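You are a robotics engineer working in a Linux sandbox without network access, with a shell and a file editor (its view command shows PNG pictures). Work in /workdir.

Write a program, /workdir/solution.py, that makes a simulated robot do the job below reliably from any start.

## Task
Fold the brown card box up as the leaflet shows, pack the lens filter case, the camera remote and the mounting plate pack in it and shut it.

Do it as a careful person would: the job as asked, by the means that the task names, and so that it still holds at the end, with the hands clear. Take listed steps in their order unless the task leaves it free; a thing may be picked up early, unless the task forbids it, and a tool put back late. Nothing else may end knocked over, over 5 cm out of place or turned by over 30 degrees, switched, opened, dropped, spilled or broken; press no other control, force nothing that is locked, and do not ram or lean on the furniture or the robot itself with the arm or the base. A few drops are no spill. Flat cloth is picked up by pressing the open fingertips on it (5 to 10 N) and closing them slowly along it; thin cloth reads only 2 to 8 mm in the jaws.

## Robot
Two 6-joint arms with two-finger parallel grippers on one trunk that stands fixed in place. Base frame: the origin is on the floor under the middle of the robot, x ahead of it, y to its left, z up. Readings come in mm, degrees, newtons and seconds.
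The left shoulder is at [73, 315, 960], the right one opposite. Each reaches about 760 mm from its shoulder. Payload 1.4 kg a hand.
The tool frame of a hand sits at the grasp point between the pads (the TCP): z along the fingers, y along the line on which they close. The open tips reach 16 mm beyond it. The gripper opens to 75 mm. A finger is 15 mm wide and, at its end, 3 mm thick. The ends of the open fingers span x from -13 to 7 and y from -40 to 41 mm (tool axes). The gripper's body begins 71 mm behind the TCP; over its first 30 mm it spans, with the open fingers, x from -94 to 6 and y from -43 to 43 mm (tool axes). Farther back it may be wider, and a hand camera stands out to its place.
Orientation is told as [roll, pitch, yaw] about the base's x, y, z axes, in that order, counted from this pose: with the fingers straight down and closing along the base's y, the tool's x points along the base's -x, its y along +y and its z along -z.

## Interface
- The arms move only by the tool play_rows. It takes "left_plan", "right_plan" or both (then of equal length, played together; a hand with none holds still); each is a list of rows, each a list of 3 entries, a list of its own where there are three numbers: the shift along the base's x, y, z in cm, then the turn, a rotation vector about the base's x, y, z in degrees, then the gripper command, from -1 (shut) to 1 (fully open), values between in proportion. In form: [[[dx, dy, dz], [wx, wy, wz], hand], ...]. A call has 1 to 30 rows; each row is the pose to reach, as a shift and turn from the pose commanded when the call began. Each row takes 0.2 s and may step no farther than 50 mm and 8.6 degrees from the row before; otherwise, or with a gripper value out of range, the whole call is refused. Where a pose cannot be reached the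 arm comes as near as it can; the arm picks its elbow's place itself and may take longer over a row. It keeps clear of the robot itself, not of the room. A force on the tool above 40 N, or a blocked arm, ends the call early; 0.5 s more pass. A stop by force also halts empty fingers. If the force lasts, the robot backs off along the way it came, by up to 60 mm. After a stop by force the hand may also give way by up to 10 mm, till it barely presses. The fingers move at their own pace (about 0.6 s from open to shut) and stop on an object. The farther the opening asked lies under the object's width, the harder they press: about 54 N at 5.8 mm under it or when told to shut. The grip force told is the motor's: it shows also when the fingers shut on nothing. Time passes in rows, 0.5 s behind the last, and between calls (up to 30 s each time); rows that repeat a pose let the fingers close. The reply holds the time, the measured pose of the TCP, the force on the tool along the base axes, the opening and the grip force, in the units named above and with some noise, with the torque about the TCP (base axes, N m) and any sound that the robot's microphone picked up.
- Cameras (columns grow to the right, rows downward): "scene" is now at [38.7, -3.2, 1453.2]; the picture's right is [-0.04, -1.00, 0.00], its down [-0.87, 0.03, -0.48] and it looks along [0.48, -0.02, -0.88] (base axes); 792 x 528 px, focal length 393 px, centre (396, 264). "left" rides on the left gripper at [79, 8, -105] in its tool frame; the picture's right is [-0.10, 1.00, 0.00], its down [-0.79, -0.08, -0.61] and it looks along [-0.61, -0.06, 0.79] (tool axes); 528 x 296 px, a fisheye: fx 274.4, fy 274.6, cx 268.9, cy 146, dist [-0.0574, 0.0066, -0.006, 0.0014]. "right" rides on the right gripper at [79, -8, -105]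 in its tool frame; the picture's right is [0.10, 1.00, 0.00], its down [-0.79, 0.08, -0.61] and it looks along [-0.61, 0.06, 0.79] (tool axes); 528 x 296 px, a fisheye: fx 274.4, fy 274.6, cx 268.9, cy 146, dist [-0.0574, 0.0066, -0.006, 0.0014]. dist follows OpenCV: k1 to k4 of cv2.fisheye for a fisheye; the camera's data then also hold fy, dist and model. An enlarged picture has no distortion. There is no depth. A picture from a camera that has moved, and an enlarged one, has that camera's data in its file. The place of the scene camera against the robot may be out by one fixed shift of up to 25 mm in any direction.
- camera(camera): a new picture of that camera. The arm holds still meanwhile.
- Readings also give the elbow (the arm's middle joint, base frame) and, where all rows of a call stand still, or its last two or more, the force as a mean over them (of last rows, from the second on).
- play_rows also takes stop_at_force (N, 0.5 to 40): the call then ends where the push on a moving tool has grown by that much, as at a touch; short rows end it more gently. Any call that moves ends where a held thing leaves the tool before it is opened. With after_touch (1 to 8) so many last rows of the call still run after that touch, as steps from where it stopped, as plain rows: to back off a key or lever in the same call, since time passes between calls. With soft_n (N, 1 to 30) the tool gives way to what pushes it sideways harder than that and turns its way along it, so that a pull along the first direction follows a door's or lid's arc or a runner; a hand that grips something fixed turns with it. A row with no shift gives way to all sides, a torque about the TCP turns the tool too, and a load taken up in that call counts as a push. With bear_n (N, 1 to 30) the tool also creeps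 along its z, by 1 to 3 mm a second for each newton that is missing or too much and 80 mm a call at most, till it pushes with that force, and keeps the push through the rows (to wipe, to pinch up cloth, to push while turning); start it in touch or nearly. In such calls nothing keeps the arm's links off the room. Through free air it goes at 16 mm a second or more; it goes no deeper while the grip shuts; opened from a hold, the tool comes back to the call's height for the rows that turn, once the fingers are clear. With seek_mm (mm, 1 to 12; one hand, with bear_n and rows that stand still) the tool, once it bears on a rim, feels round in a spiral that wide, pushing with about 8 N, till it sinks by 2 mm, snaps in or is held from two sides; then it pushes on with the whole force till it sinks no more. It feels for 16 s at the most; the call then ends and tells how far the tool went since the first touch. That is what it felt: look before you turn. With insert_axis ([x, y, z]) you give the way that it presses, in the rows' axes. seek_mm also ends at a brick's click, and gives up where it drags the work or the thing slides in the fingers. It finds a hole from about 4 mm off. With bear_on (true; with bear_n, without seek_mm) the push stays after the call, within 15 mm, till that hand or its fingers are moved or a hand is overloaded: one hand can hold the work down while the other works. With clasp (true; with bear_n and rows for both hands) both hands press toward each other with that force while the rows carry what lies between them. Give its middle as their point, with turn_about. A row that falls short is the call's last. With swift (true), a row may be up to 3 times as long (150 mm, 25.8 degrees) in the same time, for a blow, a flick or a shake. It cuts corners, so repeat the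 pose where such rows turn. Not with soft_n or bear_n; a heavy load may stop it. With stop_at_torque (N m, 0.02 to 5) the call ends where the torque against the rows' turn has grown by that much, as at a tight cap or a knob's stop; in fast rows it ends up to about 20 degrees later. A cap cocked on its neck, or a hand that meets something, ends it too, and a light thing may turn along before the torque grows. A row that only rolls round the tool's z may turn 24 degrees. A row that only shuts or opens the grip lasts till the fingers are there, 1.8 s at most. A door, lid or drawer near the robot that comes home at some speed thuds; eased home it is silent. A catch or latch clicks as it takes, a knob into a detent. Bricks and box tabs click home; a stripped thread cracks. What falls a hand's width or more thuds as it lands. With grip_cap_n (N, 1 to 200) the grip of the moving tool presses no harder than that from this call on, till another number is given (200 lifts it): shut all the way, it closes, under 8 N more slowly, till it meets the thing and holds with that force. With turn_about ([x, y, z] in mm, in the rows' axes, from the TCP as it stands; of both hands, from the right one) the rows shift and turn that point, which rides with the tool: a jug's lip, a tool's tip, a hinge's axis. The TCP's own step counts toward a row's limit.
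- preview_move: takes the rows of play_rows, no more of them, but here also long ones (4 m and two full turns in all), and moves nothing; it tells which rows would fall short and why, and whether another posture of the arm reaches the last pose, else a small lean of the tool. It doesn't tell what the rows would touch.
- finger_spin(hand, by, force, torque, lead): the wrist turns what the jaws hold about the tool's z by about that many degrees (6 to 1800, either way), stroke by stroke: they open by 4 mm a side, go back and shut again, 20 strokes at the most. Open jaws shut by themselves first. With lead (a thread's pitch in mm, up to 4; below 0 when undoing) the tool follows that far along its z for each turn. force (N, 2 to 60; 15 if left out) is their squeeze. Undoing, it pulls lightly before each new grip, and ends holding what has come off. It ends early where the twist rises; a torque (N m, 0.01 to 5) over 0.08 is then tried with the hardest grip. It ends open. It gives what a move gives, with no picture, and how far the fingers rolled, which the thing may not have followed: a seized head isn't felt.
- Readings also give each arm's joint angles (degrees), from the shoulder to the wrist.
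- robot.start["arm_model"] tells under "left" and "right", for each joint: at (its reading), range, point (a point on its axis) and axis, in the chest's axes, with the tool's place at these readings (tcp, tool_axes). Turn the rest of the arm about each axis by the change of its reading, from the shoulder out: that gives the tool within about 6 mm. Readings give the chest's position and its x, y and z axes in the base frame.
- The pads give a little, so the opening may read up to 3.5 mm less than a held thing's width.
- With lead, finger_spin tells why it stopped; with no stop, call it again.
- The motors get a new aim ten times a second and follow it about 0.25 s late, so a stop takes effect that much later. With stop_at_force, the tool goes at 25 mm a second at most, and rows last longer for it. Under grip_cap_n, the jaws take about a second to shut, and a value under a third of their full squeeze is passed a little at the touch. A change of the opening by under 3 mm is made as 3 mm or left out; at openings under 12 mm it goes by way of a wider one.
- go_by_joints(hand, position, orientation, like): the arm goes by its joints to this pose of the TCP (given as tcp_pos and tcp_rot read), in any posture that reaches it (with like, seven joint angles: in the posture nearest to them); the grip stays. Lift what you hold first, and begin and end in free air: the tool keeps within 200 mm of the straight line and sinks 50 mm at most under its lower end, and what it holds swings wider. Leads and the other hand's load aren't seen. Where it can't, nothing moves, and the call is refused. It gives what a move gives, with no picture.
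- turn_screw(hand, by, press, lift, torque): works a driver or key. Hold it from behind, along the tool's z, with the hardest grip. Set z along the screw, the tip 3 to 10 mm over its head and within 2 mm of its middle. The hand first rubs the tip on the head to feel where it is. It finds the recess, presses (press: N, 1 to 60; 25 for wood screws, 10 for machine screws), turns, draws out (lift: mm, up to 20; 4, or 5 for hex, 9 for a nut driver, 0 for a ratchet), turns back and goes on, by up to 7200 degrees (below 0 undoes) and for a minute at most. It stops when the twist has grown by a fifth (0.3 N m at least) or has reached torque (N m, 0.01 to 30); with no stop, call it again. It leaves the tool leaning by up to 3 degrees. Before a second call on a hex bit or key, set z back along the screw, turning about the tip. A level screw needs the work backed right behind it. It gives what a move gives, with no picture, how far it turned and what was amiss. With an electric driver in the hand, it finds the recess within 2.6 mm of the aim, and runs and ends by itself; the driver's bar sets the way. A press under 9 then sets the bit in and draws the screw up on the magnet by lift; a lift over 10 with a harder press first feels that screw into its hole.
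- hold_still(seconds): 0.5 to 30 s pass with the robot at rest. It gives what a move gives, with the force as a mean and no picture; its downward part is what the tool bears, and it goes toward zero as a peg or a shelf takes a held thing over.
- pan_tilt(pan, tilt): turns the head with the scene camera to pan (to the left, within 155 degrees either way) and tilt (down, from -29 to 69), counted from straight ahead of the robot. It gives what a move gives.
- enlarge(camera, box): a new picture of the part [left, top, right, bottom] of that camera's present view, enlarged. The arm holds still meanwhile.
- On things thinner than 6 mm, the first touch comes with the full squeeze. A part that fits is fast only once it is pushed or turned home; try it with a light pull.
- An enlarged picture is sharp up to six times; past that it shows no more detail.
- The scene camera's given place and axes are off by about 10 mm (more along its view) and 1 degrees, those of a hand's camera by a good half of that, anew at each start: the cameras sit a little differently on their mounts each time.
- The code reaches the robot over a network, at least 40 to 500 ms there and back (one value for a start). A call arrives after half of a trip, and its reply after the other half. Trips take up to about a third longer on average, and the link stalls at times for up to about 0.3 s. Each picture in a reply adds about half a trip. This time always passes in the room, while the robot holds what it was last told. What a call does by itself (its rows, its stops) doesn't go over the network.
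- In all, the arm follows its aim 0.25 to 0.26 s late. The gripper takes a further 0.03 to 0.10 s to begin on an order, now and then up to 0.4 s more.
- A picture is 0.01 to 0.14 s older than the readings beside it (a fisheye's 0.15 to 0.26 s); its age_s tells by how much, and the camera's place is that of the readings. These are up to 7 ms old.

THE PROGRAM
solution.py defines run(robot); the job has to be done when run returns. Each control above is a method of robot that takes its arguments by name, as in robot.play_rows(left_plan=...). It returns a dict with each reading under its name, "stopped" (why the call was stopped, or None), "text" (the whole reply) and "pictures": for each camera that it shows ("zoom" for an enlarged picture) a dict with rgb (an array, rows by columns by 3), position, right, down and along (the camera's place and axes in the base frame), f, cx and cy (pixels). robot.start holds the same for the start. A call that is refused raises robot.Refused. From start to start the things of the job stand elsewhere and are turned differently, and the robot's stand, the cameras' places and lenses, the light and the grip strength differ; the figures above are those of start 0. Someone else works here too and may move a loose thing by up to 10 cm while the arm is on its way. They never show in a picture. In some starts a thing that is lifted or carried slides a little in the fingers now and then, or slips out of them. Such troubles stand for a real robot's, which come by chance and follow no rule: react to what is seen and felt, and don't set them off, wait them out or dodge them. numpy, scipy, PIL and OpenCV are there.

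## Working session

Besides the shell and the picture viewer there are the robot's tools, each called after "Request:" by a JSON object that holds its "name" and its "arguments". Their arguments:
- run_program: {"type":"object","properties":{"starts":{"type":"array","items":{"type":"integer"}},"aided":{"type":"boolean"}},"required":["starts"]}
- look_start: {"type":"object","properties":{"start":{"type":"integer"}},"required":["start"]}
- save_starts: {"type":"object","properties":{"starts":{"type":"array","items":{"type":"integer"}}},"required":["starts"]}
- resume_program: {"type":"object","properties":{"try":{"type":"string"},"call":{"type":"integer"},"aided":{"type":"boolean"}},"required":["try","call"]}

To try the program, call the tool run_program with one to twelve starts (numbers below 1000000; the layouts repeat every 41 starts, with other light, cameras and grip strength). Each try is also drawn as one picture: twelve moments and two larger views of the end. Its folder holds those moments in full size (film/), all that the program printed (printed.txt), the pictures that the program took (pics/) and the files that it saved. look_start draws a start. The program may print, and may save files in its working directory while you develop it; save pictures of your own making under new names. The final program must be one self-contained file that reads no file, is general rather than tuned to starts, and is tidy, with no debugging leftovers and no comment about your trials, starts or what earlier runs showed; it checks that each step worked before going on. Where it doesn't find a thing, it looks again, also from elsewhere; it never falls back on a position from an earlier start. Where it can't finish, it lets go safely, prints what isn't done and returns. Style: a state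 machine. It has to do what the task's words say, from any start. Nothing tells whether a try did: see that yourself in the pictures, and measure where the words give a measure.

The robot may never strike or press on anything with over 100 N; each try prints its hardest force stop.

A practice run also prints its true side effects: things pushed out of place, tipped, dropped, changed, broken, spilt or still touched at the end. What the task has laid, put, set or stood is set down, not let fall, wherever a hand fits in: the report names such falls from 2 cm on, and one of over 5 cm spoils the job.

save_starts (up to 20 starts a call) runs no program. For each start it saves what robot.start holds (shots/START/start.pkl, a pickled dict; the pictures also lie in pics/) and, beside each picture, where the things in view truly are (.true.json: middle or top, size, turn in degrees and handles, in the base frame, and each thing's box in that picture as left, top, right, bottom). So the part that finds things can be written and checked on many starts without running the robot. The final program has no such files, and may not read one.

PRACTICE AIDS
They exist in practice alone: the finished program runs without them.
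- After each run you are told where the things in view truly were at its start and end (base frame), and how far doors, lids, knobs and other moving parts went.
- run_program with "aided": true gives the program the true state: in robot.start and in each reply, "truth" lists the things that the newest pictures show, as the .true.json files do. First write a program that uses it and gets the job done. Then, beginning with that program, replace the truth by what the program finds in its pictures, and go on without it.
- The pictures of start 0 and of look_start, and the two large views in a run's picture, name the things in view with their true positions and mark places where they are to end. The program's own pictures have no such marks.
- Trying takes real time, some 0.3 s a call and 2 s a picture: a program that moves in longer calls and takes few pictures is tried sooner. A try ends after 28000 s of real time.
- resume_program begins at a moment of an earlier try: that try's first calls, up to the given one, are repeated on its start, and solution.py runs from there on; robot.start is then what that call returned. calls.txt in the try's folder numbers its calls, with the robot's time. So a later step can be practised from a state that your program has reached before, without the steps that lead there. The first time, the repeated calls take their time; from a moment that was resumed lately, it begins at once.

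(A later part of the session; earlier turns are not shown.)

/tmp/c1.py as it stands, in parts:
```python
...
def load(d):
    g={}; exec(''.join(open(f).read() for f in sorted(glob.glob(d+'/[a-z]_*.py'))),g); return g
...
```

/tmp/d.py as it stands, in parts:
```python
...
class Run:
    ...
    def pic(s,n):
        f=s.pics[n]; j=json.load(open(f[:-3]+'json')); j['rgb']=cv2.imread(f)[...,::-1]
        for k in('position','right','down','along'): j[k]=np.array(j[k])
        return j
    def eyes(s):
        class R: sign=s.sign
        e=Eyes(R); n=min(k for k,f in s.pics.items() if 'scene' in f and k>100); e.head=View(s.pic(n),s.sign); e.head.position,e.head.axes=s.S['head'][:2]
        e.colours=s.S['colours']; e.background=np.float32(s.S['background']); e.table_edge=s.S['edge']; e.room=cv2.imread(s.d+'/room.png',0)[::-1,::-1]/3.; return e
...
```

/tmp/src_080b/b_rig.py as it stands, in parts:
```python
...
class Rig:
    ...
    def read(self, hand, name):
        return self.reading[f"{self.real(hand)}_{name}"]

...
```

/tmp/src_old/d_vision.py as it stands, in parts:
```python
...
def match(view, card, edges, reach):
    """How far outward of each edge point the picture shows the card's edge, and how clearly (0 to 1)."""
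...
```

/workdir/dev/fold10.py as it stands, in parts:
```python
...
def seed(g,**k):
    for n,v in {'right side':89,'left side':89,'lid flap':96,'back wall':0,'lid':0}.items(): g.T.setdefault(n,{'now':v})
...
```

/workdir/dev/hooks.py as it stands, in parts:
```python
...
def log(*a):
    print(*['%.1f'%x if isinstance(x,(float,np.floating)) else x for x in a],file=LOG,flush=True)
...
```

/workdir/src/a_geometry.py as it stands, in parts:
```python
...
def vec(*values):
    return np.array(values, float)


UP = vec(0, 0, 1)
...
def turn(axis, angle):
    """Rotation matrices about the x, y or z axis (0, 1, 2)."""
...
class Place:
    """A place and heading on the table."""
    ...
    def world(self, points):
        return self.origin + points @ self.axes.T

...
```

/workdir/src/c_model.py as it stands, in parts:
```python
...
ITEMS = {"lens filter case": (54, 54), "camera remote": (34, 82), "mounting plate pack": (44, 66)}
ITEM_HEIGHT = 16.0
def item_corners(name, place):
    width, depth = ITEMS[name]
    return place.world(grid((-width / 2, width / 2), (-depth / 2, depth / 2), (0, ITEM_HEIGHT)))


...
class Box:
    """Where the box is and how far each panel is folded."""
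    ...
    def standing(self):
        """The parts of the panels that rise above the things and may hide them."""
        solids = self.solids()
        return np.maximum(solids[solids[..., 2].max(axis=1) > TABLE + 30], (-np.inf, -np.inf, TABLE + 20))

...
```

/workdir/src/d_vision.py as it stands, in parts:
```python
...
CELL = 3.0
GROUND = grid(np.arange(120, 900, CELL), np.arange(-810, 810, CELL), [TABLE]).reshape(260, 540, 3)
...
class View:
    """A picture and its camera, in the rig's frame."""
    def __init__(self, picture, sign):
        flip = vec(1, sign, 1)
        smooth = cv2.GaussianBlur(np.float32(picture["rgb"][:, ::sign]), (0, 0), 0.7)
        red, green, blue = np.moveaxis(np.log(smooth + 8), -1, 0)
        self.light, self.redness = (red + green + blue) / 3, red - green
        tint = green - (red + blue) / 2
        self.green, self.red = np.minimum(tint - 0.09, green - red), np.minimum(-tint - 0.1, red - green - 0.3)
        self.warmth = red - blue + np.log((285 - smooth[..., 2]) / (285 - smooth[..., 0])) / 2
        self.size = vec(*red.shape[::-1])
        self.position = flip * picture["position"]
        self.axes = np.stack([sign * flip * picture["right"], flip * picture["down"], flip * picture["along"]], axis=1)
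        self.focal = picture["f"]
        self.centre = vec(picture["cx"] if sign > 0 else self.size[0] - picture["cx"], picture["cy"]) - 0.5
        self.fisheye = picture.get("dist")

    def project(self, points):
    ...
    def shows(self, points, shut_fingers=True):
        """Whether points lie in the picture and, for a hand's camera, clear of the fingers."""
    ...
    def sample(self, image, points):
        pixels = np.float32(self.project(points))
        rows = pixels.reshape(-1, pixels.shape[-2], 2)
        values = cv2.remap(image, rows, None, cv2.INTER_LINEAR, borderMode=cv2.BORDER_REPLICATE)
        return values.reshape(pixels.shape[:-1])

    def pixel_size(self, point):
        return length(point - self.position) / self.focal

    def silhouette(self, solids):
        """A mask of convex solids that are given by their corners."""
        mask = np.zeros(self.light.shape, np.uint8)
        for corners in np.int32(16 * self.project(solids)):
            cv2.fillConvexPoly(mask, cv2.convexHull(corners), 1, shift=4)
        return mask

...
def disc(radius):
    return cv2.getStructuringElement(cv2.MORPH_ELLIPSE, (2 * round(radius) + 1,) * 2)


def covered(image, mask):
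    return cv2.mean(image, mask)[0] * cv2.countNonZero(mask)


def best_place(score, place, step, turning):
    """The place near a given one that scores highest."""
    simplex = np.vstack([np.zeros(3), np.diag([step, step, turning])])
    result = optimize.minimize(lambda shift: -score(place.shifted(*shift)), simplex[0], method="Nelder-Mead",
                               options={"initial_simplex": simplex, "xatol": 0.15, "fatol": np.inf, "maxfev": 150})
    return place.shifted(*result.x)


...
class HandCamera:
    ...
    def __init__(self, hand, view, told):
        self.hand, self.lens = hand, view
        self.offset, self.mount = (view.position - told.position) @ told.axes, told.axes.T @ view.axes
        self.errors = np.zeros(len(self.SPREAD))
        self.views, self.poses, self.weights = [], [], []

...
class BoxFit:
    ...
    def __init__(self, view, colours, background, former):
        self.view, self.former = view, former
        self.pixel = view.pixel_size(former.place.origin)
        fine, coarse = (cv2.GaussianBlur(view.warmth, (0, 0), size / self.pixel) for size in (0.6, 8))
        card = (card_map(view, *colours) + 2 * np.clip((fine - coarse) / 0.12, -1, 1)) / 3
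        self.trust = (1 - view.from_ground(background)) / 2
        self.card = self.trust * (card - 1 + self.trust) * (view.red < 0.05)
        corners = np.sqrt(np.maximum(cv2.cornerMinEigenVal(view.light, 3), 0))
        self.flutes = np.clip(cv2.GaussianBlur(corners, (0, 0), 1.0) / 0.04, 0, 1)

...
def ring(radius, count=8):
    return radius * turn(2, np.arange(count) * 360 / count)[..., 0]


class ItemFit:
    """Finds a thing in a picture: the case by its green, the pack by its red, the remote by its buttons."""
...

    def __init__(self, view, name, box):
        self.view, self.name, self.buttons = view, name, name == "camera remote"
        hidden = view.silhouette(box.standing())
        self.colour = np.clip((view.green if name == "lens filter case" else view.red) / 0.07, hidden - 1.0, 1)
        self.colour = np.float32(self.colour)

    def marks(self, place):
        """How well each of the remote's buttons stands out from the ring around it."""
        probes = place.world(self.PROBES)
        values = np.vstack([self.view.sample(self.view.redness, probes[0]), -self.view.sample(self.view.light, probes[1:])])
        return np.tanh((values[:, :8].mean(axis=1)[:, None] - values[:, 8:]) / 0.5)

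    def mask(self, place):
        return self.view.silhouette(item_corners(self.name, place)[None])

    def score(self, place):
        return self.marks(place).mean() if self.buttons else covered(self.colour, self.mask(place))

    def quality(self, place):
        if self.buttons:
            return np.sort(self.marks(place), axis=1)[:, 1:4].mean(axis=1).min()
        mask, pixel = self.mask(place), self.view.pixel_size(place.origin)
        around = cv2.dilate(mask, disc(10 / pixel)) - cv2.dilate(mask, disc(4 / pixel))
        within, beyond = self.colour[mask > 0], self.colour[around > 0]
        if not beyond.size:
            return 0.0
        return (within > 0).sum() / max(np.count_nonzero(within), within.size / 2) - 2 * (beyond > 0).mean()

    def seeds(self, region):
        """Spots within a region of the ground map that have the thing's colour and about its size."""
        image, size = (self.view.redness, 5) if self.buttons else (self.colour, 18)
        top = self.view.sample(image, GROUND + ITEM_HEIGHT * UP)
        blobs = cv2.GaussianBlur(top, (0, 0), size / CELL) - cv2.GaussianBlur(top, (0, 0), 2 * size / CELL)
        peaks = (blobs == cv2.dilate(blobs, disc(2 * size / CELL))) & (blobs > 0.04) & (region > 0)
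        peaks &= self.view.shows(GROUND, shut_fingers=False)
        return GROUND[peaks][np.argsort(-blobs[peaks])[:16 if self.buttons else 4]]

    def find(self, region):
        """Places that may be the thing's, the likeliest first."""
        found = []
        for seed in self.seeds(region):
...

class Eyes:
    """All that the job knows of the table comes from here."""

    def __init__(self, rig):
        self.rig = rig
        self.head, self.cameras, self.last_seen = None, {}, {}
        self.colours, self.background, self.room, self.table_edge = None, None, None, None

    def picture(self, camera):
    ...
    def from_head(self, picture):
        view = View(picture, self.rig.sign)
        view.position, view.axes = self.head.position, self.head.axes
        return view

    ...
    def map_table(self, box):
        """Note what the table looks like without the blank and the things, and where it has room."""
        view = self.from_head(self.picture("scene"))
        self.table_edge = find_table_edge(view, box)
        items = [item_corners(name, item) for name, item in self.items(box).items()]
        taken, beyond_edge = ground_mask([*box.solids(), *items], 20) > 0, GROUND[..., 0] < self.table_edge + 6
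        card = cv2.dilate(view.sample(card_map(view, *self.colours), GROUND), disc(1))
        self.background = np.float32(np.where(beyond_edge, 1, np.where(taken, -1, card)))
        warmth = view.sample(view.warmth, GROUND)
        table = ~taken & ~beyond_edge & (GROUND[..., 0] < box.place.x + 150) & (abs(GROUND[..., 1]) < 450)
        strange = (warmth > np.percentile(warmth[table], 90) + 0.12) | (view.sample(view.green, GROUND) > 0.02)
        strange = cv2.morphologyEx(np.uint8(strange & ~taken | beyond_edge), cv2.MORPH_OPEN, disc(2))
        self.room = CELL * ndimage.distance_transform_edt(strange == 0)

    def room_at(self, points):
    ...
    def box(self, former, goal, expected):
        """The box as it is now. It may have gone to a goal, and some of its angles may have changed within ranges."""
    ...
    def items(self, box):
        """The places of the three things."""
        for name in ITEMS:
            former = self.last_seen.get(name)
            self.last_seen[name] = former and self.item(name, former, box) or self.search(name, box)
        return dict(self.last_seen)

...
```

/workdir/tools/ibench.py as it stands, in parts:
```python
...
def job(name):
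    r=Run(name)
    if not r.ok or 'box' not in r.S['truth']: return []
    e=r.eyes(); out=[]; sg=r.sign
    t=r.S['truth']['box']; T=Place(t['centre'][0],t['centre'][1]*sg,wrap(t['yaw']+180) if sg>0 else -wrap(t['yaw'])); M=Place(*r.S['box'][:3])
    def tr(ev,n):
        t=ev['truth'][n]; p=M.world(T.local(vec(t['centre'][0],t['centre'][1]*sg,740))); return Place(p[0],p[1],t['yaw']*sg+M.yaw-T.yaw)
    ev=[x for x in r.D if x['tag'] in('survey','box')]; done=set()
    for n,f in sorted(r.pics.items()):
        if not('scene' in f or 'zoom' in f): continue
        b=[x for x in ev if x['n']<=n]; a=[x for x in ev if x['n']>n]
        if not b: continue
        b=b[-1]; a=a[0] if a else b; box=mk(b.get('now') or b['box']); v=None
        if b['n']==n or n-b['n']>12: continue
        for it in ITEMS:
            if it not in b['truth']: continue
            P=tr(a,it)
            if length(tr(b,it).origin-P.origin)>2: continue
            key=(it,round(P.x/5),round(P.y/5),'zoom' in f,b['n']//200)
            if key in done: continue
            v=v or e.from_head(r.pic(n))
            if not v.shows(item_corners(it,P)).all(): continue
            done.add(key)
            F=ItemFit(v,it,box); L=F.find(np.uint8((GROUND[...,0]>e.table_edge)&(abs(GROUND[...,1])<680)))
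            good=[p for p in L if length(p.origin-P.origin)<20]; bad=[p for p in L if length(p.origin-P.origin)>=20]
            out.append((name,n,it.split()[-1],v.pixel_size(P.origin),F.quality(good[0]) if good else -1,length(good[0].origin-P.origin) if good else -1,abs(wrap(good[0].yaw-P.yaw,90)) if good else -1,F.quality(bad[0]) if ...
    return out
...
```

View /workdir/view/a.png

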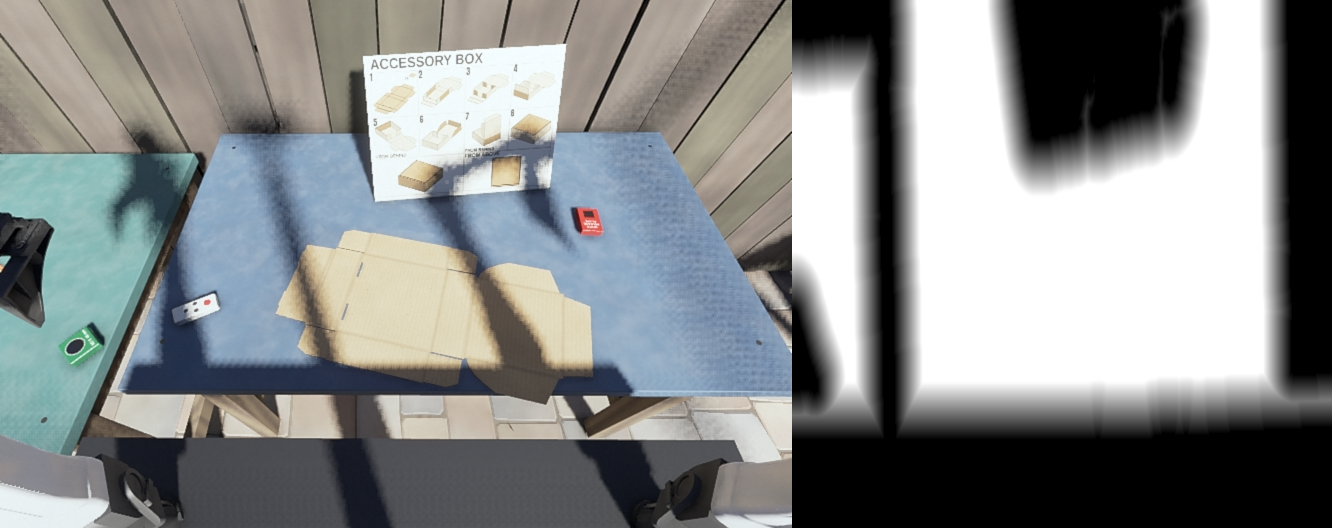

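```bash
cd /workdir && python3 - <<'E'
def sub(f,a,b,n=1):
    s=open(f).read(); assert s.count(a)>=1,(f,a); open(f,'w').write(s.replace(a,b) if n==0 else s.replace(a,b,n))
V='src/d_vision.py'
sub(V,'''        self.light, self.redness = (red + green + blue) / 3, red - green
        tint = green - (red + blue) / 2
        self.green, self.red = np.minimum(tint - 0.09, green - red), np.minimum(-tint - 0.1, red - green - 0.3)
''','''        self.light, self.redness, self.greenness = (red + green + blue) / 3, red - green, green - (red + blue) / 2
''')
sub(V,"(view.red < 0.05)","(view.greenness > -0.15)")
s=open(V).read(); i=s.index("    def __init__(self, view, name, box):"); j=s.index("class Eyes:")
s=s[:i]+'''    def __init__(self, view, name, box):
        self.view, self.name, self.buttons = view, name, name == "camera remote"
        self.tone = view.redness if self.buttons else view.greenness if name == "lens filter case" else -view.greenness
        self.hidden = view.silhouette(box.standing())
        self.colour = None

    def tune(self, seed):
        """Map the colour from -1 for a spot's surroundings to 1 for the spot. What the box may hide counts as 0."""
        within, around = (self.view.sample(self.tone, seed + np.vstack([ring(radius, 24) for radius in radii]))
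                          for radii in ((10, 16, 22), (52, 60)))
        low = np.median(around)
        span = max(np.percentile(within, 70) - low, 0.2)
        self.colour = np.float32(np.clip(5 * (self.tone - low) / span - 2, self.hidden - 1.0, 1))

    def marks(self, place):
        """How well each of the remote's buttons stands out from the ring around it."""
        probes = place.world(self.PROBES)
        values = np.vstack([self.view.sample(self.tone, probes[0]), -self.view.sample(self.view.light, probes[1:])])
        return np.tanh((values[:, :8].mean(axis=1)[:, None] - values[:, 8:]) / 0.5)

    def mask(self, place):
        return self.view.silhouette(item_corners(self.name, place)[None])

    def score(self, place):
        return self.marks(place).mean() if self.buttons else covered(self.colour, self.mask(place))

    def quality(self, place):
        if self.buttons:
            marks = np.sort(self.marks(place), axis=1)[:, 1:5].mean(axis=1)
            return min(marks.mean() - 0.12, 2 * marks.min())
        mask, pixel = self.mask(place), self.view.pixel_size(place.origin)
        around = cv2.dilate(mask, disc(10 / pixel)) - cv2.dilate(mask, disc(4 / pixel))
        within, beyond = self.colour[mask > 0], self.colour[around > 0]
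        if not beyond.size:
            return 0.0
        return (within > 0).sum() / max(np.count_nonzero(within), within.size / 2) - 2 * (beyond > 0).mean() - 0.12

    def seeds(self, region):
        """Spots within a region of the ground map that have the thing's colour and about its size."""
        size, least, count = (5, 0.04, 24) if self.buttons else (18, 0.015, 4)
        top = self.view.sample(self.tone, GROUND + ITEM_HEIGHT * UP)
        blobs = cv2.GaussianBlur(top, (0, 0), size / CELL) - cv2.GaussianBlur(top, (0, 0), 2 * size / CELL)
        peaks = (blobs == cv2.dilate(blobs, disc(2 * size / CELL))) & (blobs > least) & (region > 0)
        peaks &= self.view.shows(GROUND, shut_fingers=False)
        return GROUND[peaks][np.argsort(-blobs[peaks])[:count]] + ITEM_HEIGHT * UP

    def fit(self, seed):
        """The place near a seed at which the thing fits best, and the quality of that fit."""
        if self.buttons:
            places = [Place(*(seed - turn(2, yaw) @ self.BUTTONS[0])[:2], yaw) for yaw in range(0, 360, 8)]
        else:
            self.tune(seed)
            places = [best_place(self.score, Place(*seed[:2], yaw), 6, 10) for yaw in range(0, 180, 30)]
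        place = best_place(self.score, max(places, key=self.score), 3, 6)
        return place, self.quality(place)

    def find(self, region):
        """Places that may be the thing's, the likeliest first."""
        fits = sorted(map(self.fit, self.seeds(region)), key=lambda fit: -fit[1])
        return [place for place, quality in fits if quality > 0.3]


'''+s[j:]
open(V,'w').write(s)
sub(V,'''        strange = (warmth > np.percentile(warmth[table], 90) + 0.12) | (view.sample(view.green, GROUND) > 0.02)
        strange = cv2.morphologyEx(np.uint8(strange & ~taken | beyond_edge), cv2.MORPH_OPEN, disc(2))
        self.room = CELL * ndimage.distance_transform_edt(strange == 0)
''','''        strange = (warmth > np.percentile(warmth[table], 90) + 0.12) | (view.sample(view.greenness, GROUND) > 0.1)
        strange = cv2.morphologyEx(np.uint8(strange & ~taken | beyond_edge), cv2.MORPH_OPEN, disc(2))
        parts = ndimage.label(cv2.morphologyEx(1 - strange, cv2.MORPH_OPEN, disc(8)))[0]
        self.room = CELL * ndimage.distance_transform_edt(parts == np.argmax(np.bincount(parts[table])[1:]) + 1)
''')
sub('tools/ibench.py',"F=ItemFit(v,it,box); L=F.find(np.uint8((GROUND[...,0]>e.table_edge)&(abs(GROUND[...,1])<680)))","F=ItemFit(v,it,box); Q=dict(sorted(map(F.fit,F.seeds(np.uint8((GROUND[...,0]>e.table_edge)&(abs(GROUND[...,1])<680)))),key=lambda f:-f[1])); L=[p for p in Q if Q[p]>.3]; F.quality=Q.get")
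E
time python3 tools/ibench.py '077*' '080*' '076*' 2>&1 | tail -50; nproc
```

```text
case px 0.8 n 72 missed 0 q min/med 0.46 0.58 err med/max 2.5 8.8 yaw 1.6 8.6 false 8
remote px 0 n 8 missed 0 q min/med 0.68 0.68 err med/max 2.1 2.8 yaw 0.9 3.7 false 0
remote px 0.8 n 73 missed 6 q min/med 0.40 0.60 err med/max 1.7 5.1 yaw 0.5 2.6 false 3
pack px 0 n 2 missed 0 q min/med 0.68 0.71 err med/max 2.4 3.7 yaw 0.6 0.9 false 0
pack px 0.8 n 57 missed 0 q min/med 0.52 0.74 err med/max 3.0 5.4 yaw 0.9 4.4 false 22
077_start0 123 remote 2.56 0.41 1.04 0.69 0 (637, 454) None
077_start0 123 pack 2.23 0.76 2.29 3.27 0.51 (430, -382) (322, 230)
077_start0 407 remote 2.56 0.41 1.09 0.47 0 (637, 454) None
077_start6 123 case 2.40 0.53 2.17 8.58 0.87 (561, 453) (592, -171)
077_start6 224 pack 2.10 0.73 2.96 3.72 0.49 (229, -444) (530, 282)
077_start6 405 pack 2.10 0.74 3.07 4.42 0.37 (229, -444) (300, -25)
077_start6 585 case 2.00 0.54 2.57 0.50 0.59 (461, 119) (750, -288)
077_start6 603 case 2.00 0.54 2.84 0.16 0.60 (461, 119) (750, -289)
077_start6 603 remote 1.96 -1 -1 -1 0.32 (410, 165) (435, 144)
077_start6 603 pack 2.10 0.75 3.14 3.47 0.59 (229, -444) (338, -26)
077_start6 604 remote 1.06 -1 -1 -1 0.52 (410, 165) (435, 144)
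080_start10 123 pack 3.07 0.78 2.45 0.06 0.53 (461, -374) (308, 220)
080_start10 457 pack 2.99 0.67 4.28 0.67 0.46 (380, -403) (321, 224)
080_start10 629 remote 3.53 0.42 1.78 0.19 0.32 (709, 378) (369, -382)
080_start10 629 pack 2.99 0.66 4.17 0.86 0.48 (380, -403) (325, 216)
080_start10 802 pack 2.99 0.67 4.06 0.57 0.43 (380, -403) (325, 216)
080_start18 124 remote 3.55 -1 -1 -1 0 (726, 440) None
080_start18 215 remote 3.55 -1 -1 -1 0 (726, 440) None
080_start18 215 pack 3.16 0.60 4.46 0.63 0.32 (546, -416) (317, 5)
080_start18 407 remote 3.55 -1 -1 -1 0 (726, 440) None
080_start18 571 case 2.71 0.61 4.25 0.60 0.45 (462, 110) (520, 214)
080_start18 607 remote 3.55 -1 -1 -1 0 (726, 440) None
080_start18 607 pack 3.16 0.60 4.39 0.75 0.48 (546, -416) (477, 249)
080_start26 208 pack 1.99 0.78 2.60 0.51 0.47 (233, -181) (558, 20)
080_start28 359 pack 2.84 0.76 1.79 0.15 0.42 (378, -407) (300, 28)
080_start28 403 pack 2.84 0.77 1.79 0.15 0.46 (378, -407) (312, 31)
080_start28 603 pack 2.84 0.76 1.79 0.15 0.54 (378, -407) (336, 27)
080_start3 201 pack 2.75 0.71 1.31 2.09 0.54 (528, -470) (552, 326)
080_start3 416 pack 2.75 0.71 1.28 2.00 0.52 (528, -470) (557, 26)
080_start3 604 pack 2.75 0.70 1.34 1.64 0.34 (528, -470) (330, 16)
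080_start3 795 remote 2.86 0.42 3.05 0.74 0 (723, 273) None
080_start3 806 remote 2.86 0.42 3.25 0.43 0 (723, 273) None
080_start3 806 pack 2.75 0.70 1.45 1.97 0.45 (528, -470) (548, 32)
080_start32 123 pack 2.83 0.73 3.48 0.61 0.35 (608, -521) (375, 464)
080_start32 216 pack 2.83 0.74 3.80 0.68 0.34 (608, -521) (369, 466)
080_start32 407 case 2.44 0.53 4.31 1.96 0.53 (402, 432) (482, 226)
080_start32 603 pack 2.83 0.73 3.43 0.62 0.46 (608, -521) (468, 246)
080_start37 141 case 2.39 0.51 6.82 2.89 0.40 (314, 600) (792, 576)
080_start37 218 case 2.39 0.50 6.95 2.81 0.43 (314, 600) (789, 577)
080_start37 419 case 2.39 0.51 7.07 2.74 0.39 (314, 600) (789, 577)
080_start38 123 pack 2.76 0.78 0.89 1.36 0.45 (547, -435) (379, 177)
080_start38 159 remote 2.77 0.40 2.08 2.60 0 (522, 462) None
080_start38 219 remote 2.77 0.42 2.27 2.31 0 (522, 462) None
2
real	0m28.575s
user	0m52.106s
sys	0m0.515s
```

```bash
cd /workdir && python3 - <<'E'
def sub(f,a,b,n=1):
    s=open(f).read(); assert s.count(a)>=1,(f,a); open(f,'w').write(s.replace(a,b) if n==0 else s.replace(a,b,n))
V='src/d_vision.py'
sub(V,'''        self.tone = view.redness if self.buttons else view.greenness if name == "lens filter case" else -view.greenness
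''','''        self.tone = {"lens filter case": np.clip(np.minimum(view.greenness - 0.09, 0.15 - view.redness), -0.07, 0.3),
                     "mounting plate pack": np.clip(np.minimum(-view.greenness - 0.08, view.redness - 0.3), -0.07, 0.3),
                     "camera remote": view.redness}[name]
''')
sub(V,'''        low = np.median(around)
        span = max(np.percentile(within, 70) - low, 0.2)
        self.colour = np.float32(np.clip(5 * (self.tone - low) / span - 2, self.hidden - 1.0, 1))
''','''        level = max(0, 0.7 * np.median(around) + 0.3 * np.percentile(within, 70))
        self.colour = np.float32(np.clip((self.tone - level) / 0.07, self.hidden - 1.0, 1))
''')
sub(V,'''        """How well each of the remote's buttons stands out from the ring around it."""
''','''        """How well each of the remote's buttons stands out from the colourless ring around it."""
''')
sub(V,'''        return np.tanh((values[:, :8].mean(axis=1)[:, None] - values[:, 8:]) / 0.5)
''','''        tint = np.maximum(0, abs(self.view.sample(self.view.greenness, probes[:, 8:])) - 0.08)
        return np.tanh((values[:, :8].mean(axis=1)[:, None] - values[:, 8:]) / 0.5) - 4 * tint
''')
sub(V,"(beyond > 0).mean() - 0.12","(beyond > 0).mean()")
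sub(V,"(18, 0.015, 4)","(18, 0.01, 4)")
E
time python3 tools/ibench.py '077*' '080*' '076*' 2>&1 | tail -50
```

```text
case px 0.8 n 72 missed 0 q min/med 0.58 0.71 err med/max 2.2 8.4 yaw 1.0 5.9 false 6
remote px 0 n 8 missed 0 q min/med 0.68 0.68 err med/max 2.1 2.8 yaw 1.1 3.0 false 0
remote px 0.8 n 73 missed 4 q min/med 0.35 0.60 err med/max 1.7 7.9 yaw 0.4 2.9 false 0
pack px 0 n 2 missed 0 q min/med 0.82 0.83 err med/max 2.4 4.0 yaw 0.6 0.9 false 0
pack px 0.8 n 57 missed 0 q min/med 0.78 0.86 err med/max 2.9 5.6 yaw 1.1 4.2 false 0
077_start0 123 remote 2.56 0.41 1.04 0.69 0 (637, 454) None
077_start0 407 remote 2.56 0.41 1.09 0.47 0 (637, 454) None
077_start6 123 case 2.40 0.68 2.69 5.57 0.70 (561, 453) (592, -171)
077_start6 224 case 2.40 0.68 1.59 0.54 0.56 (561, 453) (729, -279)
077_start6 405 case 2.40 0.71 1.68 3.52 0.70 (561, 453) (619, -182)
077_start6 585 case 2.00 0.68 2.13 0.94 0.47 (461, 119) (749, -287)
077_start6 603 case 2.00 0.72 2.72 0.19 0.54 (461, 119) (750, -290)
077_start6 603 remote 1.96 0.35 7.77 2.26 0 (410, 165) None
080_start10 629 remote 3.53 0.42 1.72 0.37 0 (709, 378) None
080_start10 802 case 2.82 0.86 2.60 2.01 0.30 (467, 109) (514, 706)
080_start18 124 remote 3.55 -1 -1 -1 0 (726, 440) None
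080_start18 215 remote 3.55 -1 -1 -1 0 (726, 440) None
080_start18 407 remote 3.55 -1 -1 -1 0 (726, 440) None
080_start18 607 remote 3.55 -1 -1 -1 0 (726, 440) None
080_start3 795 remote 2.86 0.42 3.05 0.74 0 (723, 273) None
080_start3 806 remote 2.86 0.42 3.25 0.43 0 (723, 273) None
080_start38 159 remote 2.77 0.40 2.08 2.60 0 (522, 462) None
080_start38 219 remote 2.77 0.42 2.27 2.31 0 (522, 462) None
real	0m21.301s
user	0m41.147s
sys	0m0.491s
```

```bash
cd /workdir && cat > /tmp/i5.py <<'E'
exec(open('/tmp/d.py').read())
r=Run('077_start6'); e=r.eyes(); v=e.from_head(r.pic(123)); im=np.ascontiguousarray(r.pic(123)['rgb'][...,::-1])
for p in((592,-171),(729,-279)): cv2.circle(im,tuple(np.int32(v.project(vec(*p,756)))),20,(0,0,255),1)
cv2.imwrite('view/a.png',np.hstack([im,cv2.cvtColor(np.uint8(np.clip(127+500*(v.greenness-.09),0,255)),cv2.COLOR_GRAY2BGR)])[:400])
E
python3 /tmp/i5.py
```

```text
(no output)
```

View /workdir/view/a.png

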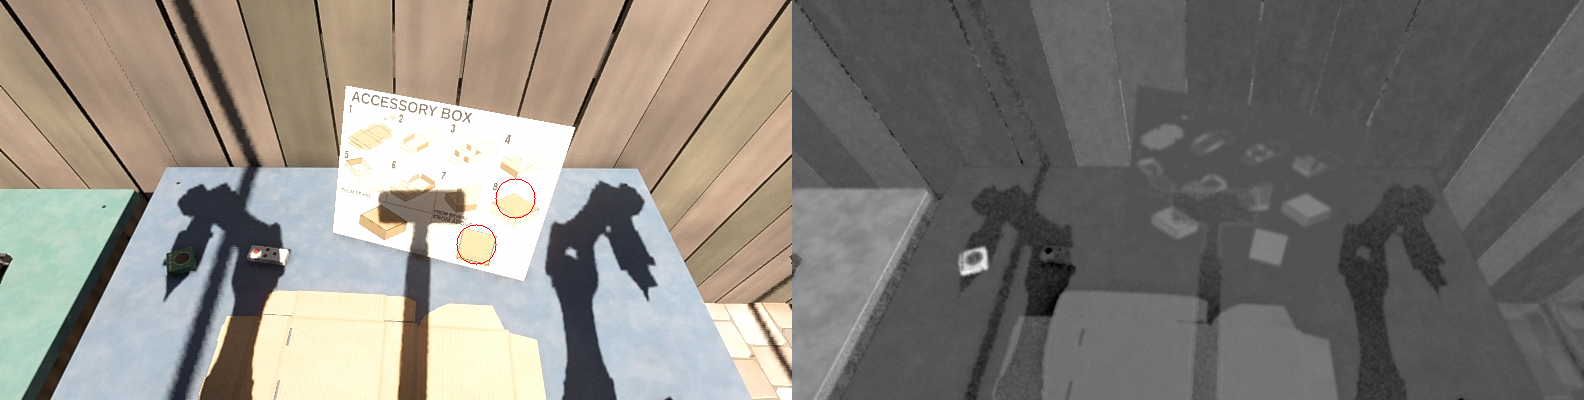

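```bash
cd /workdir && python3 - <<'E'
def sub(f,a,b,n=1):
    s=open(f).read(); assert s.count(a)>=1,(f,a); open(f,'w').write(s.replace(a,b) if n==0 else s.replace(a,b,n))
V='src/d_vision.py'
sub(V,"0.15 - view.redness","0.04 - view.redness")
sub(V,"return (within > 0).sum() /","return (within > 0.45).sum() /")
E
time python3 tools/ibench.py '077*' '080*' '076*' 2>&1 | grep -v remote | tail -50
cat > /tmp/i6.py <<'E'
exec(open('/tmp/d.py').read())
bad=0; Q={n:[] for n in ITEMS}
for s in range(81):
    f=f'/workdir/shots/{s}/pics/000_scene.'
    if not os.path.exists(f+'png'): continue
    j=json.load(open(f+'json')); j['rgb']=cv2.imread(f+'png')[...,::-1]
    for k in('position','right','down','along'): j[k]=np.array(j[k])
    v=View(j,1); T=json.load(open(f+'true.json')); T=T if isinstance(T,list) else T.get('things',T); T={t['name']:t for t in T}
    reg=np.uint8((GROUND[...,0]>180)&(abs(GROUND[...,1])<680))
    for n in ITEMS:
        if n not in T: continue
        F=ItemFit(v,n,Box(Place(400,0,0))); fits=sorted(map(F.fit,F.seeds(reg)),key=lambda f:-f[1]); c=T[n]['centre']
        good=[q for p,q in fits if np.hypot(p.x-c[0],p.y-c[1])<60]; badf=[(round(p.x),round(p.y),round(float(q),2)) for p,q in fits if np.hypot(p.x-c[0],p.y-c[1])>=60 and q>.3]
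        Q[n].append((round(float(good[0]),2) if good else -1,s))
        if badf: print(s,n,good[:1],badf)
for n in ITEMS: print(n,sorted(Q[n])[:22])
E
python3 /tmp/i6.py
```

```text
case px 0.8 n 72 missed 0 q min/med 0.41 0.65 err med/max 2.1 9.8 yaw 1.5 5.9 false 0
pack px 0 n 2 missed 0 q min/med 0.81 0.82 err med/max 2.4 4.0 yaw 0.6 0.9 false 0
pack px 0.8 n 57 missed 0 q min/med 0.74 0.84 err med/max 2.9 5.6 yaw 1.1 4.2 false 0
077_start8 617 case 2.76 0.41 9.77 4.45 0 (450, 110) None
1 mounting plate pack [np.float64(0.8753280839895013)] [(554, 25, 0.82)]
6 mounting plate pack [np.float64(0.9305541272453037)] [(472, -54, 0.43)]
22 mounting plate pack [np.float64(0.8267331287060812)] [(463, -194, 0.4)]
23 lens filter case [] [(550, 365, 0.66)]
23 camera remote [] [(716, 394, 0.65)]
30 mounting plate pack [np.float64(0.8912899573207909)] [(455, -92, 0.35)]
32 mounting plate pack [] [(483, -279, 0.42)]
37 mounting plate pack [] [(680, -469, 0.87)]
41 mounting plate pack [np.float64(0.8189334393573314)] [(577, 62, 0.34), (576, 61, 0.33)]
44 mounting plate pack [np.float64(0.9386179782219386)] [(529, -283, 0.38)]
46 lens filter case [np.float64(0.7608391608391608)] [(843, 664, 0.3)]
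50 mounting plate pack [np.float64(0.61252703120173)] [(366, 6, 0.48), (496, 39, 0.43)]
52 mounting plate pack [np.float64(0.8562421185372006)] [(457, -40, 0.46)]
54 lens filter case [np.float64(0.5268456375838926)] [(465, 649, 0.3)]
61 mounting plate pack [np.float64(0.5732600732600732)] [(466, -174, 0.32)]
75 mounting plate pack [np.float64(0.6376811594202898)] [(527, 183, 0.44)]
78 mounting plate pack [] [(458, -177, 0.34)]
lens filter case [(-1, 22), (-1, 23), (-1, 30), (-1, 33), (-1, 35), (-1, 62), (-1, 63), (-1, 71), (0.04, 47), (0.13, 52), (0.15, 42), (0.16, 66), (0.26, 18), (0.27, 12), (0.29, 75), (0.3, 24), (0.3, 68), (0.34, 6), (0.35, 45), (0.38, 41), (0.39, 27), (0.41, 34)]
camera remote [(-1, 3), (-1, 10), (-1, 15), (-1, 20), (-1, 21), (-1, 23), (-1, 28), (-1, 31), (-1, 34), (-1, 37), (-1, 38), (-1, 42), (-1, 44), (-1, 50), (-1, 52), (-1, 57), (-1, 60), (-1, 63), (-1, 69), (-1, 75), (-1, 79), (-0.87, 22)]
mounting plate pack [(-1, 7), (-1, 8), (-1, 14), (-1, 18), (-1, 32), (-1, 34), (-1, 37), (-1, 47), (-1, 48), (-1, 55), (-1, 59), (-1, 62), (-1, 69), (-1, 78), (0.03, 45), (0.04, 4), (0.22, 65), (0.27, 54), (0.32, 13), (0.33, 21), (0.33, 51), (0.37, 76)]
real	0m19.251s
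user	0m37.210s
sys	0m0.479s
```

```bash
cd /workdir && cat > /tmp/i7.py <<'E'
exec(open('/tmp/d.py').read())
t=[]
def tile(s,n=None,p=None):
    f=f'/workdir/shots/{s}/pics/000_scene.'; j=json.load(open(f+'json')); im=cv2.imread(f+'png'); j['rgb']=im[...,::-1]
    for k in('position','right','down','along'): j[k]=np.array(j[k])
    T=json.load(open(f+'true.json')); T=T if isinstance(T,list) else T.get('things',T); T={t['name']:t for t in T}
    if p: x,y=View(j,1).project(vec(*p,756))
    else:
        T=T[list(ITEMS)[n]]
        if 'box' not in T: return
        l,u,r,b=T['box']; x,y=(l+r)/2,(u+b)/2
    c=cv2.resize(cv2.getRectSubPix(im,(56,56),(x,y)),(100,100),interpolation=cv2.INTER_CUBIC); cv2.putText(c,str(s),(3,12),0,.45,(0,0,255),1); t.append(c)
for s,p in((1,(554,25)),(6,(472,-54)),(50,(366,6)),(75,(527,183))): tile(s,p=p)
for s in(22,30,33,35,62,63,71,47,42,66,18,12,75,24,68,6): tile(s,0)
for s in(3,10,15,20,21,28,31,34,37,38,42,44,50,52,57,60,63,69,75,79,22): tile(s,1)
for s in(7,8,14,18,32,47,48,55,59,62,69,78,4): tile(s,2)
while len(t)%12: t.append(t[0]*0)
cv2.imwrite('view/a.png',np.vstack([np.hstack(t[i:i+12]) for i in range(0,len(t),12)]))
E
python3 /tmp/i7.py
```

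```text
(no output)
```

View /workdir/view/a.png

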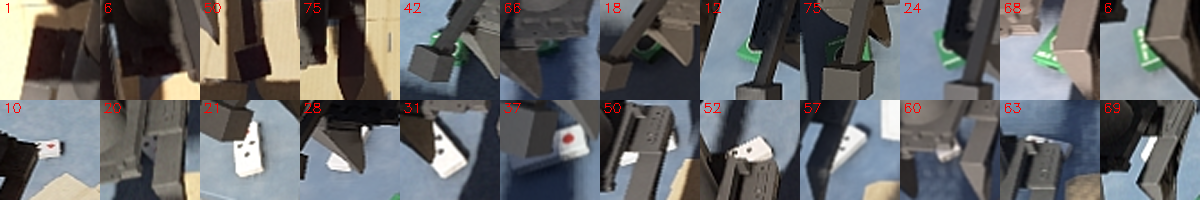

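```bash
cd /workdir && cat > /tmp/i6.py <<'E'
exec(open('/tmp/d.py').read())
G=[];B=[]
for s in range(81):
    f=f'/workdir/shots/{s}/pics/000_scene.'
    if not os.path.exists(f+'png'): continue
    j=json.load(open(f+'json')); j['rgb']=cv2.imread(f+'png')[...,::-1]
    for k in('position','right','down','along'): j[k]=np.array(j[k])
    v=View(j,1); T=json.load(open(f+'true.json')); T=T if isinstance(T,list) else T.get('things',T); T={t['name']:t for t in T}
    reg=np.uint8((GROUND[...,0]>180)&(abs(GROUND[...,1])<680)); n='mounting plate pack'
    if n not in T: continue
    F=ItemFit(v,n,Box(Place(400,0,0))); c=T[n]['centre']
    for p,q in map(F.fit,F.seeds(reg)):
        if q>.25:
            m=F.mask(p)>0; (G if np.hypot(p.x-c[0],p.y-c[1])<90 else B).append((np.percentile(v.redness[m],60),np.percentile(-v.greenness[m],60),np.exp(np.median(v.light[m]))-8,q,s))
np.set_printoptions(precision=2)
print(np.array(sorted(G)[:8])); print(np.array(sorted(B)[::-1]))
E
python3 /tmp/i6.py
```

```text
[[  0.16   0.05  90.24   0.27  54.  ]
 [  0.19   0.1  136.6    0.32  13.  ]
 [  0.2    0.1  134.91   0.33  51.  ]
 [  0.22   0.09 158.94   0.33  21.  ]
 [  0.35   0.11  72.7    0.37  76.  ]
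 [  0.53   0.27  28.74   0.47   5.  ]
 [  0.58   0.24  89.92   0.61  50.  ]
 [  0.59   0.42  60.64   0.74  57.  ]]
[[ 0.51  0.28 25.26  0.4  22.  ]
 [ 0.51  0.18 34.61  0.42 32.  ]
 [ 0.47  0.21 26.96  0.82  1.  ]
 [ 0.43  0.22 24.28  0.34 78.  ]
 [ 0.41  0.26 18.75  0.38 44.  ]
 [ 0.41  0.27 21.7   0.48 50.  ]
 [ 0.41  0.25 22.36  0.44 75.  ]
 [ 0.4   0.18 23.75  0.32 61.  ]
 [ 0.39  0.22 17.    0.43  6.  ]
 [ 0.37  0.19 13.21  0.46 52.  ]
 [ 0.37  0.21 16.16  0.29  6.  ]
 [ 0.37  0.15 18.9   0.34 41.  ]
 [ 0.36  0.15 18.84  0.33 41.  ]
 [ 0.36  0.17 18.96  0.27 38.  ]
 [ 0.34  0.19 16.8   0.43 50.  ]
 [ 0.34  0.17 27.98  0.28  9.  ]
 [ 0.34  0.17 27.54  0.28  9.  ]
 [ 0.33  0.15 21.04  0.28 22.  ]
 [ 0.33  0.2  13.38  0.35 30.  ]
 [ 0.32  0.2  14.68  0.28 55.  ]
 [ 0.31  0.19 19.45  0.28 17.  ]]
```

```bash
cd /workdir && python3 - <<'E'
def sub(f,a,b,n=1):
    s=open(f).read(); assert s.count(a)>=1,(f,a); open(f,'w').write(s.replace(a,b) if n==0 else s.replace(a,b,n))
V='src/d_vision.py'
sub(V,'''        within, beyond = self.colour[mask > 0], self.colour[around > 0]
        if not beyond.size:
            return 0.0
        return (within > 0.45).sum() / max(np.count_nonzero(within), within.size / 2) - 2 * (beyond > 0).mean()
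''','''        within, beyond = self.colour[mask > 0], self.colour[around > 0]
        middle = self.view.light[cv2.erode(mask, disc(7 / pixel)) > 0]
        if not beyond.size or not middle.size:
            return 0.0
        fit = (within > 0.45).sum() / max(np.count_nonzero(within), within.size / 2) - 2 * (beyond > 0).mean()
        printed = np.ptp(np.percentile(middle, (5, 97)))
        return fit * np.clip(printed / 0.5, 0.4, 1)
''')
E
python3 /tmp/i6.py; python3 tools/ibench.py '077*' '080*' '076*' 2>&1 | grep -v remote | tail -50
```

```text
[[  0.16   0.05  90.24   0.27  54.  ]
 [  0.19   0.1  136.6    0.32  13.  ]
 [  0.2    0.1  134.91   0.33  51.  ]
 [  0.22   0.09 158.94   0.33  21.  ]
 [  0.35   0.11  72.7    0.37  76.  ]
 [  0.53   0.27  28.74   0.47   5.  ]
 [  0.58   0.24  89.92   0.61  50.  ]
 [  0.59   0.42  60.64   0.74  57.  ]]
[[ 0.51  0.28 25.26  0.4  22.  ]
 [ 0.51  0.18 34.61  0.42 32.  ]
 [ 0.47  0.21 26.96  0.59  1.  ]
 [ 0.43  0.22 24.28  0.34 78.  ]
 [ 0.41  0.26 18.75  0.38 44.  ]
 [ 0.41  0.27 21.7   0.48 50.  ]
 [ 0.41  0.25 22.36  0.44 75.  ]
 [ 0.4   0.18 23.75  0.32 61.  ]
 [ 0.39  0.22 17.    0.43  6.  ]
 [ 0.37  0.19 13.21  0.46 52.  ]
 [ 0.37  0.21 16.16  0.28  6.  ]
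 [ 0.37  0.15 18.9   0.34 41.  ]
 [ 0.36  0.15 18.84  0.33 41.  ]
 [ 0.36  0.17 18.96  0.27 38.  ]
 [ 0.34  0.19 16.8   0.4  50.  ]
 [ 0.34  0.17 27.98  0.28  9.  ]
 [ 0.34  0.17 27.54  0.28  9.  ]
 [ 0.33  0.15 21.04  0.28 22.  ]
 [ 0.33  0.2  13.38  0.28 30.  ]
 [ 0.31  0.19 19.45  0.28 17.  ]]
case px 0.8 n 72 missed 0 q min/med 0.41 0.65 err med/max 2.1 9.8 yaw 1.5 5.9 false 0
pack px 0 n 2 missed 0 q min/med 0.81 0.82 err med/max 2.4 4.0 yaw 0.6 0.9 false 0
pack px 0.8 n 57 missed 0 q min/med 0.74 0.84 err med/max 2.9 5.6 yaw 1.1 4.2 false 0
077_start8 617 case 2.76 0.41 9.77 4.45 0 (450, 110) None
```

```bash
cd /workdir && python3 - <<'E'
def sub(f,a,b,n=1):
    s=open(f).read(); assert s.count(a)>=1,(f,a); open(f,'w').write(s.replace(a,b) if n==0 else s.replace(a,b,n))
V='src/d_vision.py'
sub(V,'''        middle = self.view.light[cv2.erode(mask, disc(7 / pixel)) > 0]
        if not beyond.size or not middle.size:
            return 0.0
        fit = (within > 0.45).sum() / max(np.count_nonzero(within), within.size / 2) - 2 * (beyond > 0).mean()
        printed = np.ptp(np.percentile(middle, (5, 97)))
        return fit * np.clip(printed / 0.5, 0.4, 1)
''','''        if not beyond.size:
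            return 0.0
        return (within > 0.45).sum() / max(np.count_nonzero(within), within.size / 2) - 2 * (beyond > 0).mean()
''')
E
python3 - <<'E'
import glob,re,pickle,collections
import numpy as np
S=collections.defaultdict(list)
for d in sorted(glob.glob('/workdir/runs/077*')+glob.glob('/workdir/runs/080*')):
    L=open(d+'/log.txt').read().split('\n'); D=[e for e in pickle.load(open(d+'/data.pkl','rb')) if e['tag']=='box']
    for l in L:
        m=re.match(r'(\d+) pry (.*?) (left|right) (\S+) (\S+) \[(.*)\]',l)
        if m:
            n=int(m[1]); b=[e for e in D if e['n']<=n]; a=[e for e in D if e['n']>n][0]
            if not a['true']: continue
            t0=b[-1]['true'][3][m[2]] if b else 0
            S[m[2]].append('%s:o%s[%s]%d>%d'%(d.split('start')[-1],m[5],m[6],t0,a['true'][3][m[2]]))
for k,v in S.items(): print(k,len(v),' '.join(v))
E
```

```text
near 26 0:o0[0 1 30 c14]0>11 0:o0[0 1 30 c14]11>19 5:o0[0 1 10 c11]0>11 5:o0[0 1 10 c11]11>19 6:o0[0 1 10 c10]0>11 6:o0[0 1 10 c10]11>20 8:o0[0 1 10 c10]0>9 8:o0[0 1 10 c10]9>19 10:o0[55 -1 -20 c13]0>9 10:o0[55 -1 -30 c14]7>15 13:o0[0 1 10 c10]0>11 13:o0[0 1 10 c10]11>14 14:o0[0 1 10 c10]0>10 14:o0[0 1 10 c10]10>20 18:o0[55 -1 -20 c14]0>12 26:o0[0 1 10 c10]0>7 26:o0[0 1 10 c10]7>17 28:o0[28 1 10 c12]0>14 28:o0[0 1 20 c12]14>22 3:o0[0 1 20 c13]0>10 3:o0[0 1 20 c13]10>18 32:o0[28 -1 -30 c16]0>12 37:o0[0 1 10 c11]0>11 37:o0[0 1 10 c11]11>19 38:o0[55 -1 -30 c16]0>10 38:o0[55 -1 -30 c16]10>19
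far 31 0:o0[-55 -1 0 c25]0>11 0:o0[-55 -1 0 c23]11>19 5:o0[-55 -1 0 c21]0>12 6:o0[-55 -1 -10 c20]0>13 8:o0[-55 -1 -10 c20]0>6 8:o0[-55 -1 -10 c19]6>16 10:o0[-55 -1 0 c27]0>6 10:o0[-55 -1 0 c24]6>14 13:o0[-55 -1 -10 c22]0>12 14:o0[-55 -1 -10 c20]0>8 14:o0[-55 -1 -10 c19]8>18 18:o0[-55 -1 0 c27]0>0 18:o0[-55 -1 0 c24]0>0 18:o0[-55 -1 0 c22]0>10 26:o0[-55 -1 -10 c19]0>10 26:o0[-55 -1 -10 c18]10>20 28:o0[-55 -1 0 c26]0>11 3:o0[-55 -1 0 c24]0>0 3:o0[-55 -1 0 c24]0>0 3:o0[-55 -1 0 c22]0>0 3:o-4[-55 -1 0 c24]0>0 3:o4[-55 -1 0 c24]0>0 3:o-8[-55 -1 0 c23]0>13 32:o0[-55 -1 0 c25]0>0 32:o0[-55 -1 0 c24]0>0 32:o0[-55 -1 0 c23]0>0 32:o-4[-55 -1 0 c22]0>0 32:o4[-55 -1 0 c22]0>0 32:o-8[-55 -1 0 c21]0>14 37:o0[-55 -1 0 c25]0>10 38:o0[-55 1 -30 c27]0>13
inner 23 0:o0[-0 -1 0 c9]0>2 0:o0[-0 -1 0 c9]2>8 0:o0[-0 -1 0 c9]8>16 5:o0[-0 -1 0 c8]0>11 5:o0[-0 -1 0 c8]11>16 6:o0[-0 -1 0 c8]0>8 6:o0[-0 -1 0 c8]8>18 8:o0[-0 -1 0 c8]0>9 8:o0[-0 -1 0 c8]9>18 10:o0[-0 -1 0 c8]0>10 10:o0[-0 -1 0 c8]10>19 18:o0[-0 -1 0 c9]0>8 18:o0[-0 -1 0 c9]8>15 28:o0[-0 -1 0 c8]0>9 28:o0[-0 -1 0 c8]9>16 3:o0[-0 -1 0 c8]0>9 3:o0[-0 -1 0 c8]9>18 32:o0[10 -1 0 c9]0>11 32:o0[10 -1 0 c9]11>20 32:o0[10 -1 0 c9]20>25 37:o0[-0 -1 0 c8]0>8 37:o0[-0 -1 0 c8]8>14 37:o0[-0 -1 0 c9]14>19
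near wing 13 0:o0[-0 -1 20 c12]0>18 5:o0[25 -1 10 c11]0>16 6:o0[-0 -1 0 c11]0>13 8:o0[-0 -1 0 c11]0>13 10:o0[-0 -1 20 c12]0>13 10:o0[25 -1 10 c16]13>19 18:o0[-0 -1 20 c12]0>15 28:o0[-0 -1 10 c11]0>13 28:o0[12 -1 10 c11]13>23 3:o0[-0 -1 10 c11]0>14 32:o0[-25 1 -30 c14]0>21 37:o0[12 -1 10 c11]0>12 37:o0[12 -1 10 c11]12>22
far wing 14 0:o0[12 1 0 c21]0>15 5:o0[25 1 0 c21]0>16 6:o0[25 1 0 c21]1>14 6:o0[25 1 -10 c18]8>20 8:o0[25 1 0 c22]0>14 10:o0[25 1 -10 c21]0>14 18:o0[25 1 0 c22]1>14 28:o0[25 1 -10 c20]0>3 28:o0[25 1 -10 c19]3>6 28:o0[25 1 -10 c19]6>20 3:o0[25 1 0 c21]0>10 3:o0[25 1 -10 c19]10>20 32:o0[25 1 0 c21]0>16 37:o0[12 1 0 c21]0>15
flap 11 0:o0[25 1 0 c9]0>15 5:o0[25 1 0 c9]0>14 6:o0[25 1 0 c9]0>14 8:o0[25 1 0 c9]0>14 10:o0[25 1 0 c9]1>14 18:o0[25 1 0 c9]0>15 28:o0[25 1 0 c9]0>13 3:o0[25 1 0 c9]0>13 32:o0[25 1 0 c24]0>14 37:o0[25 1 0 c9]0>14 37:o0[25 1 0 c9]14>23
```

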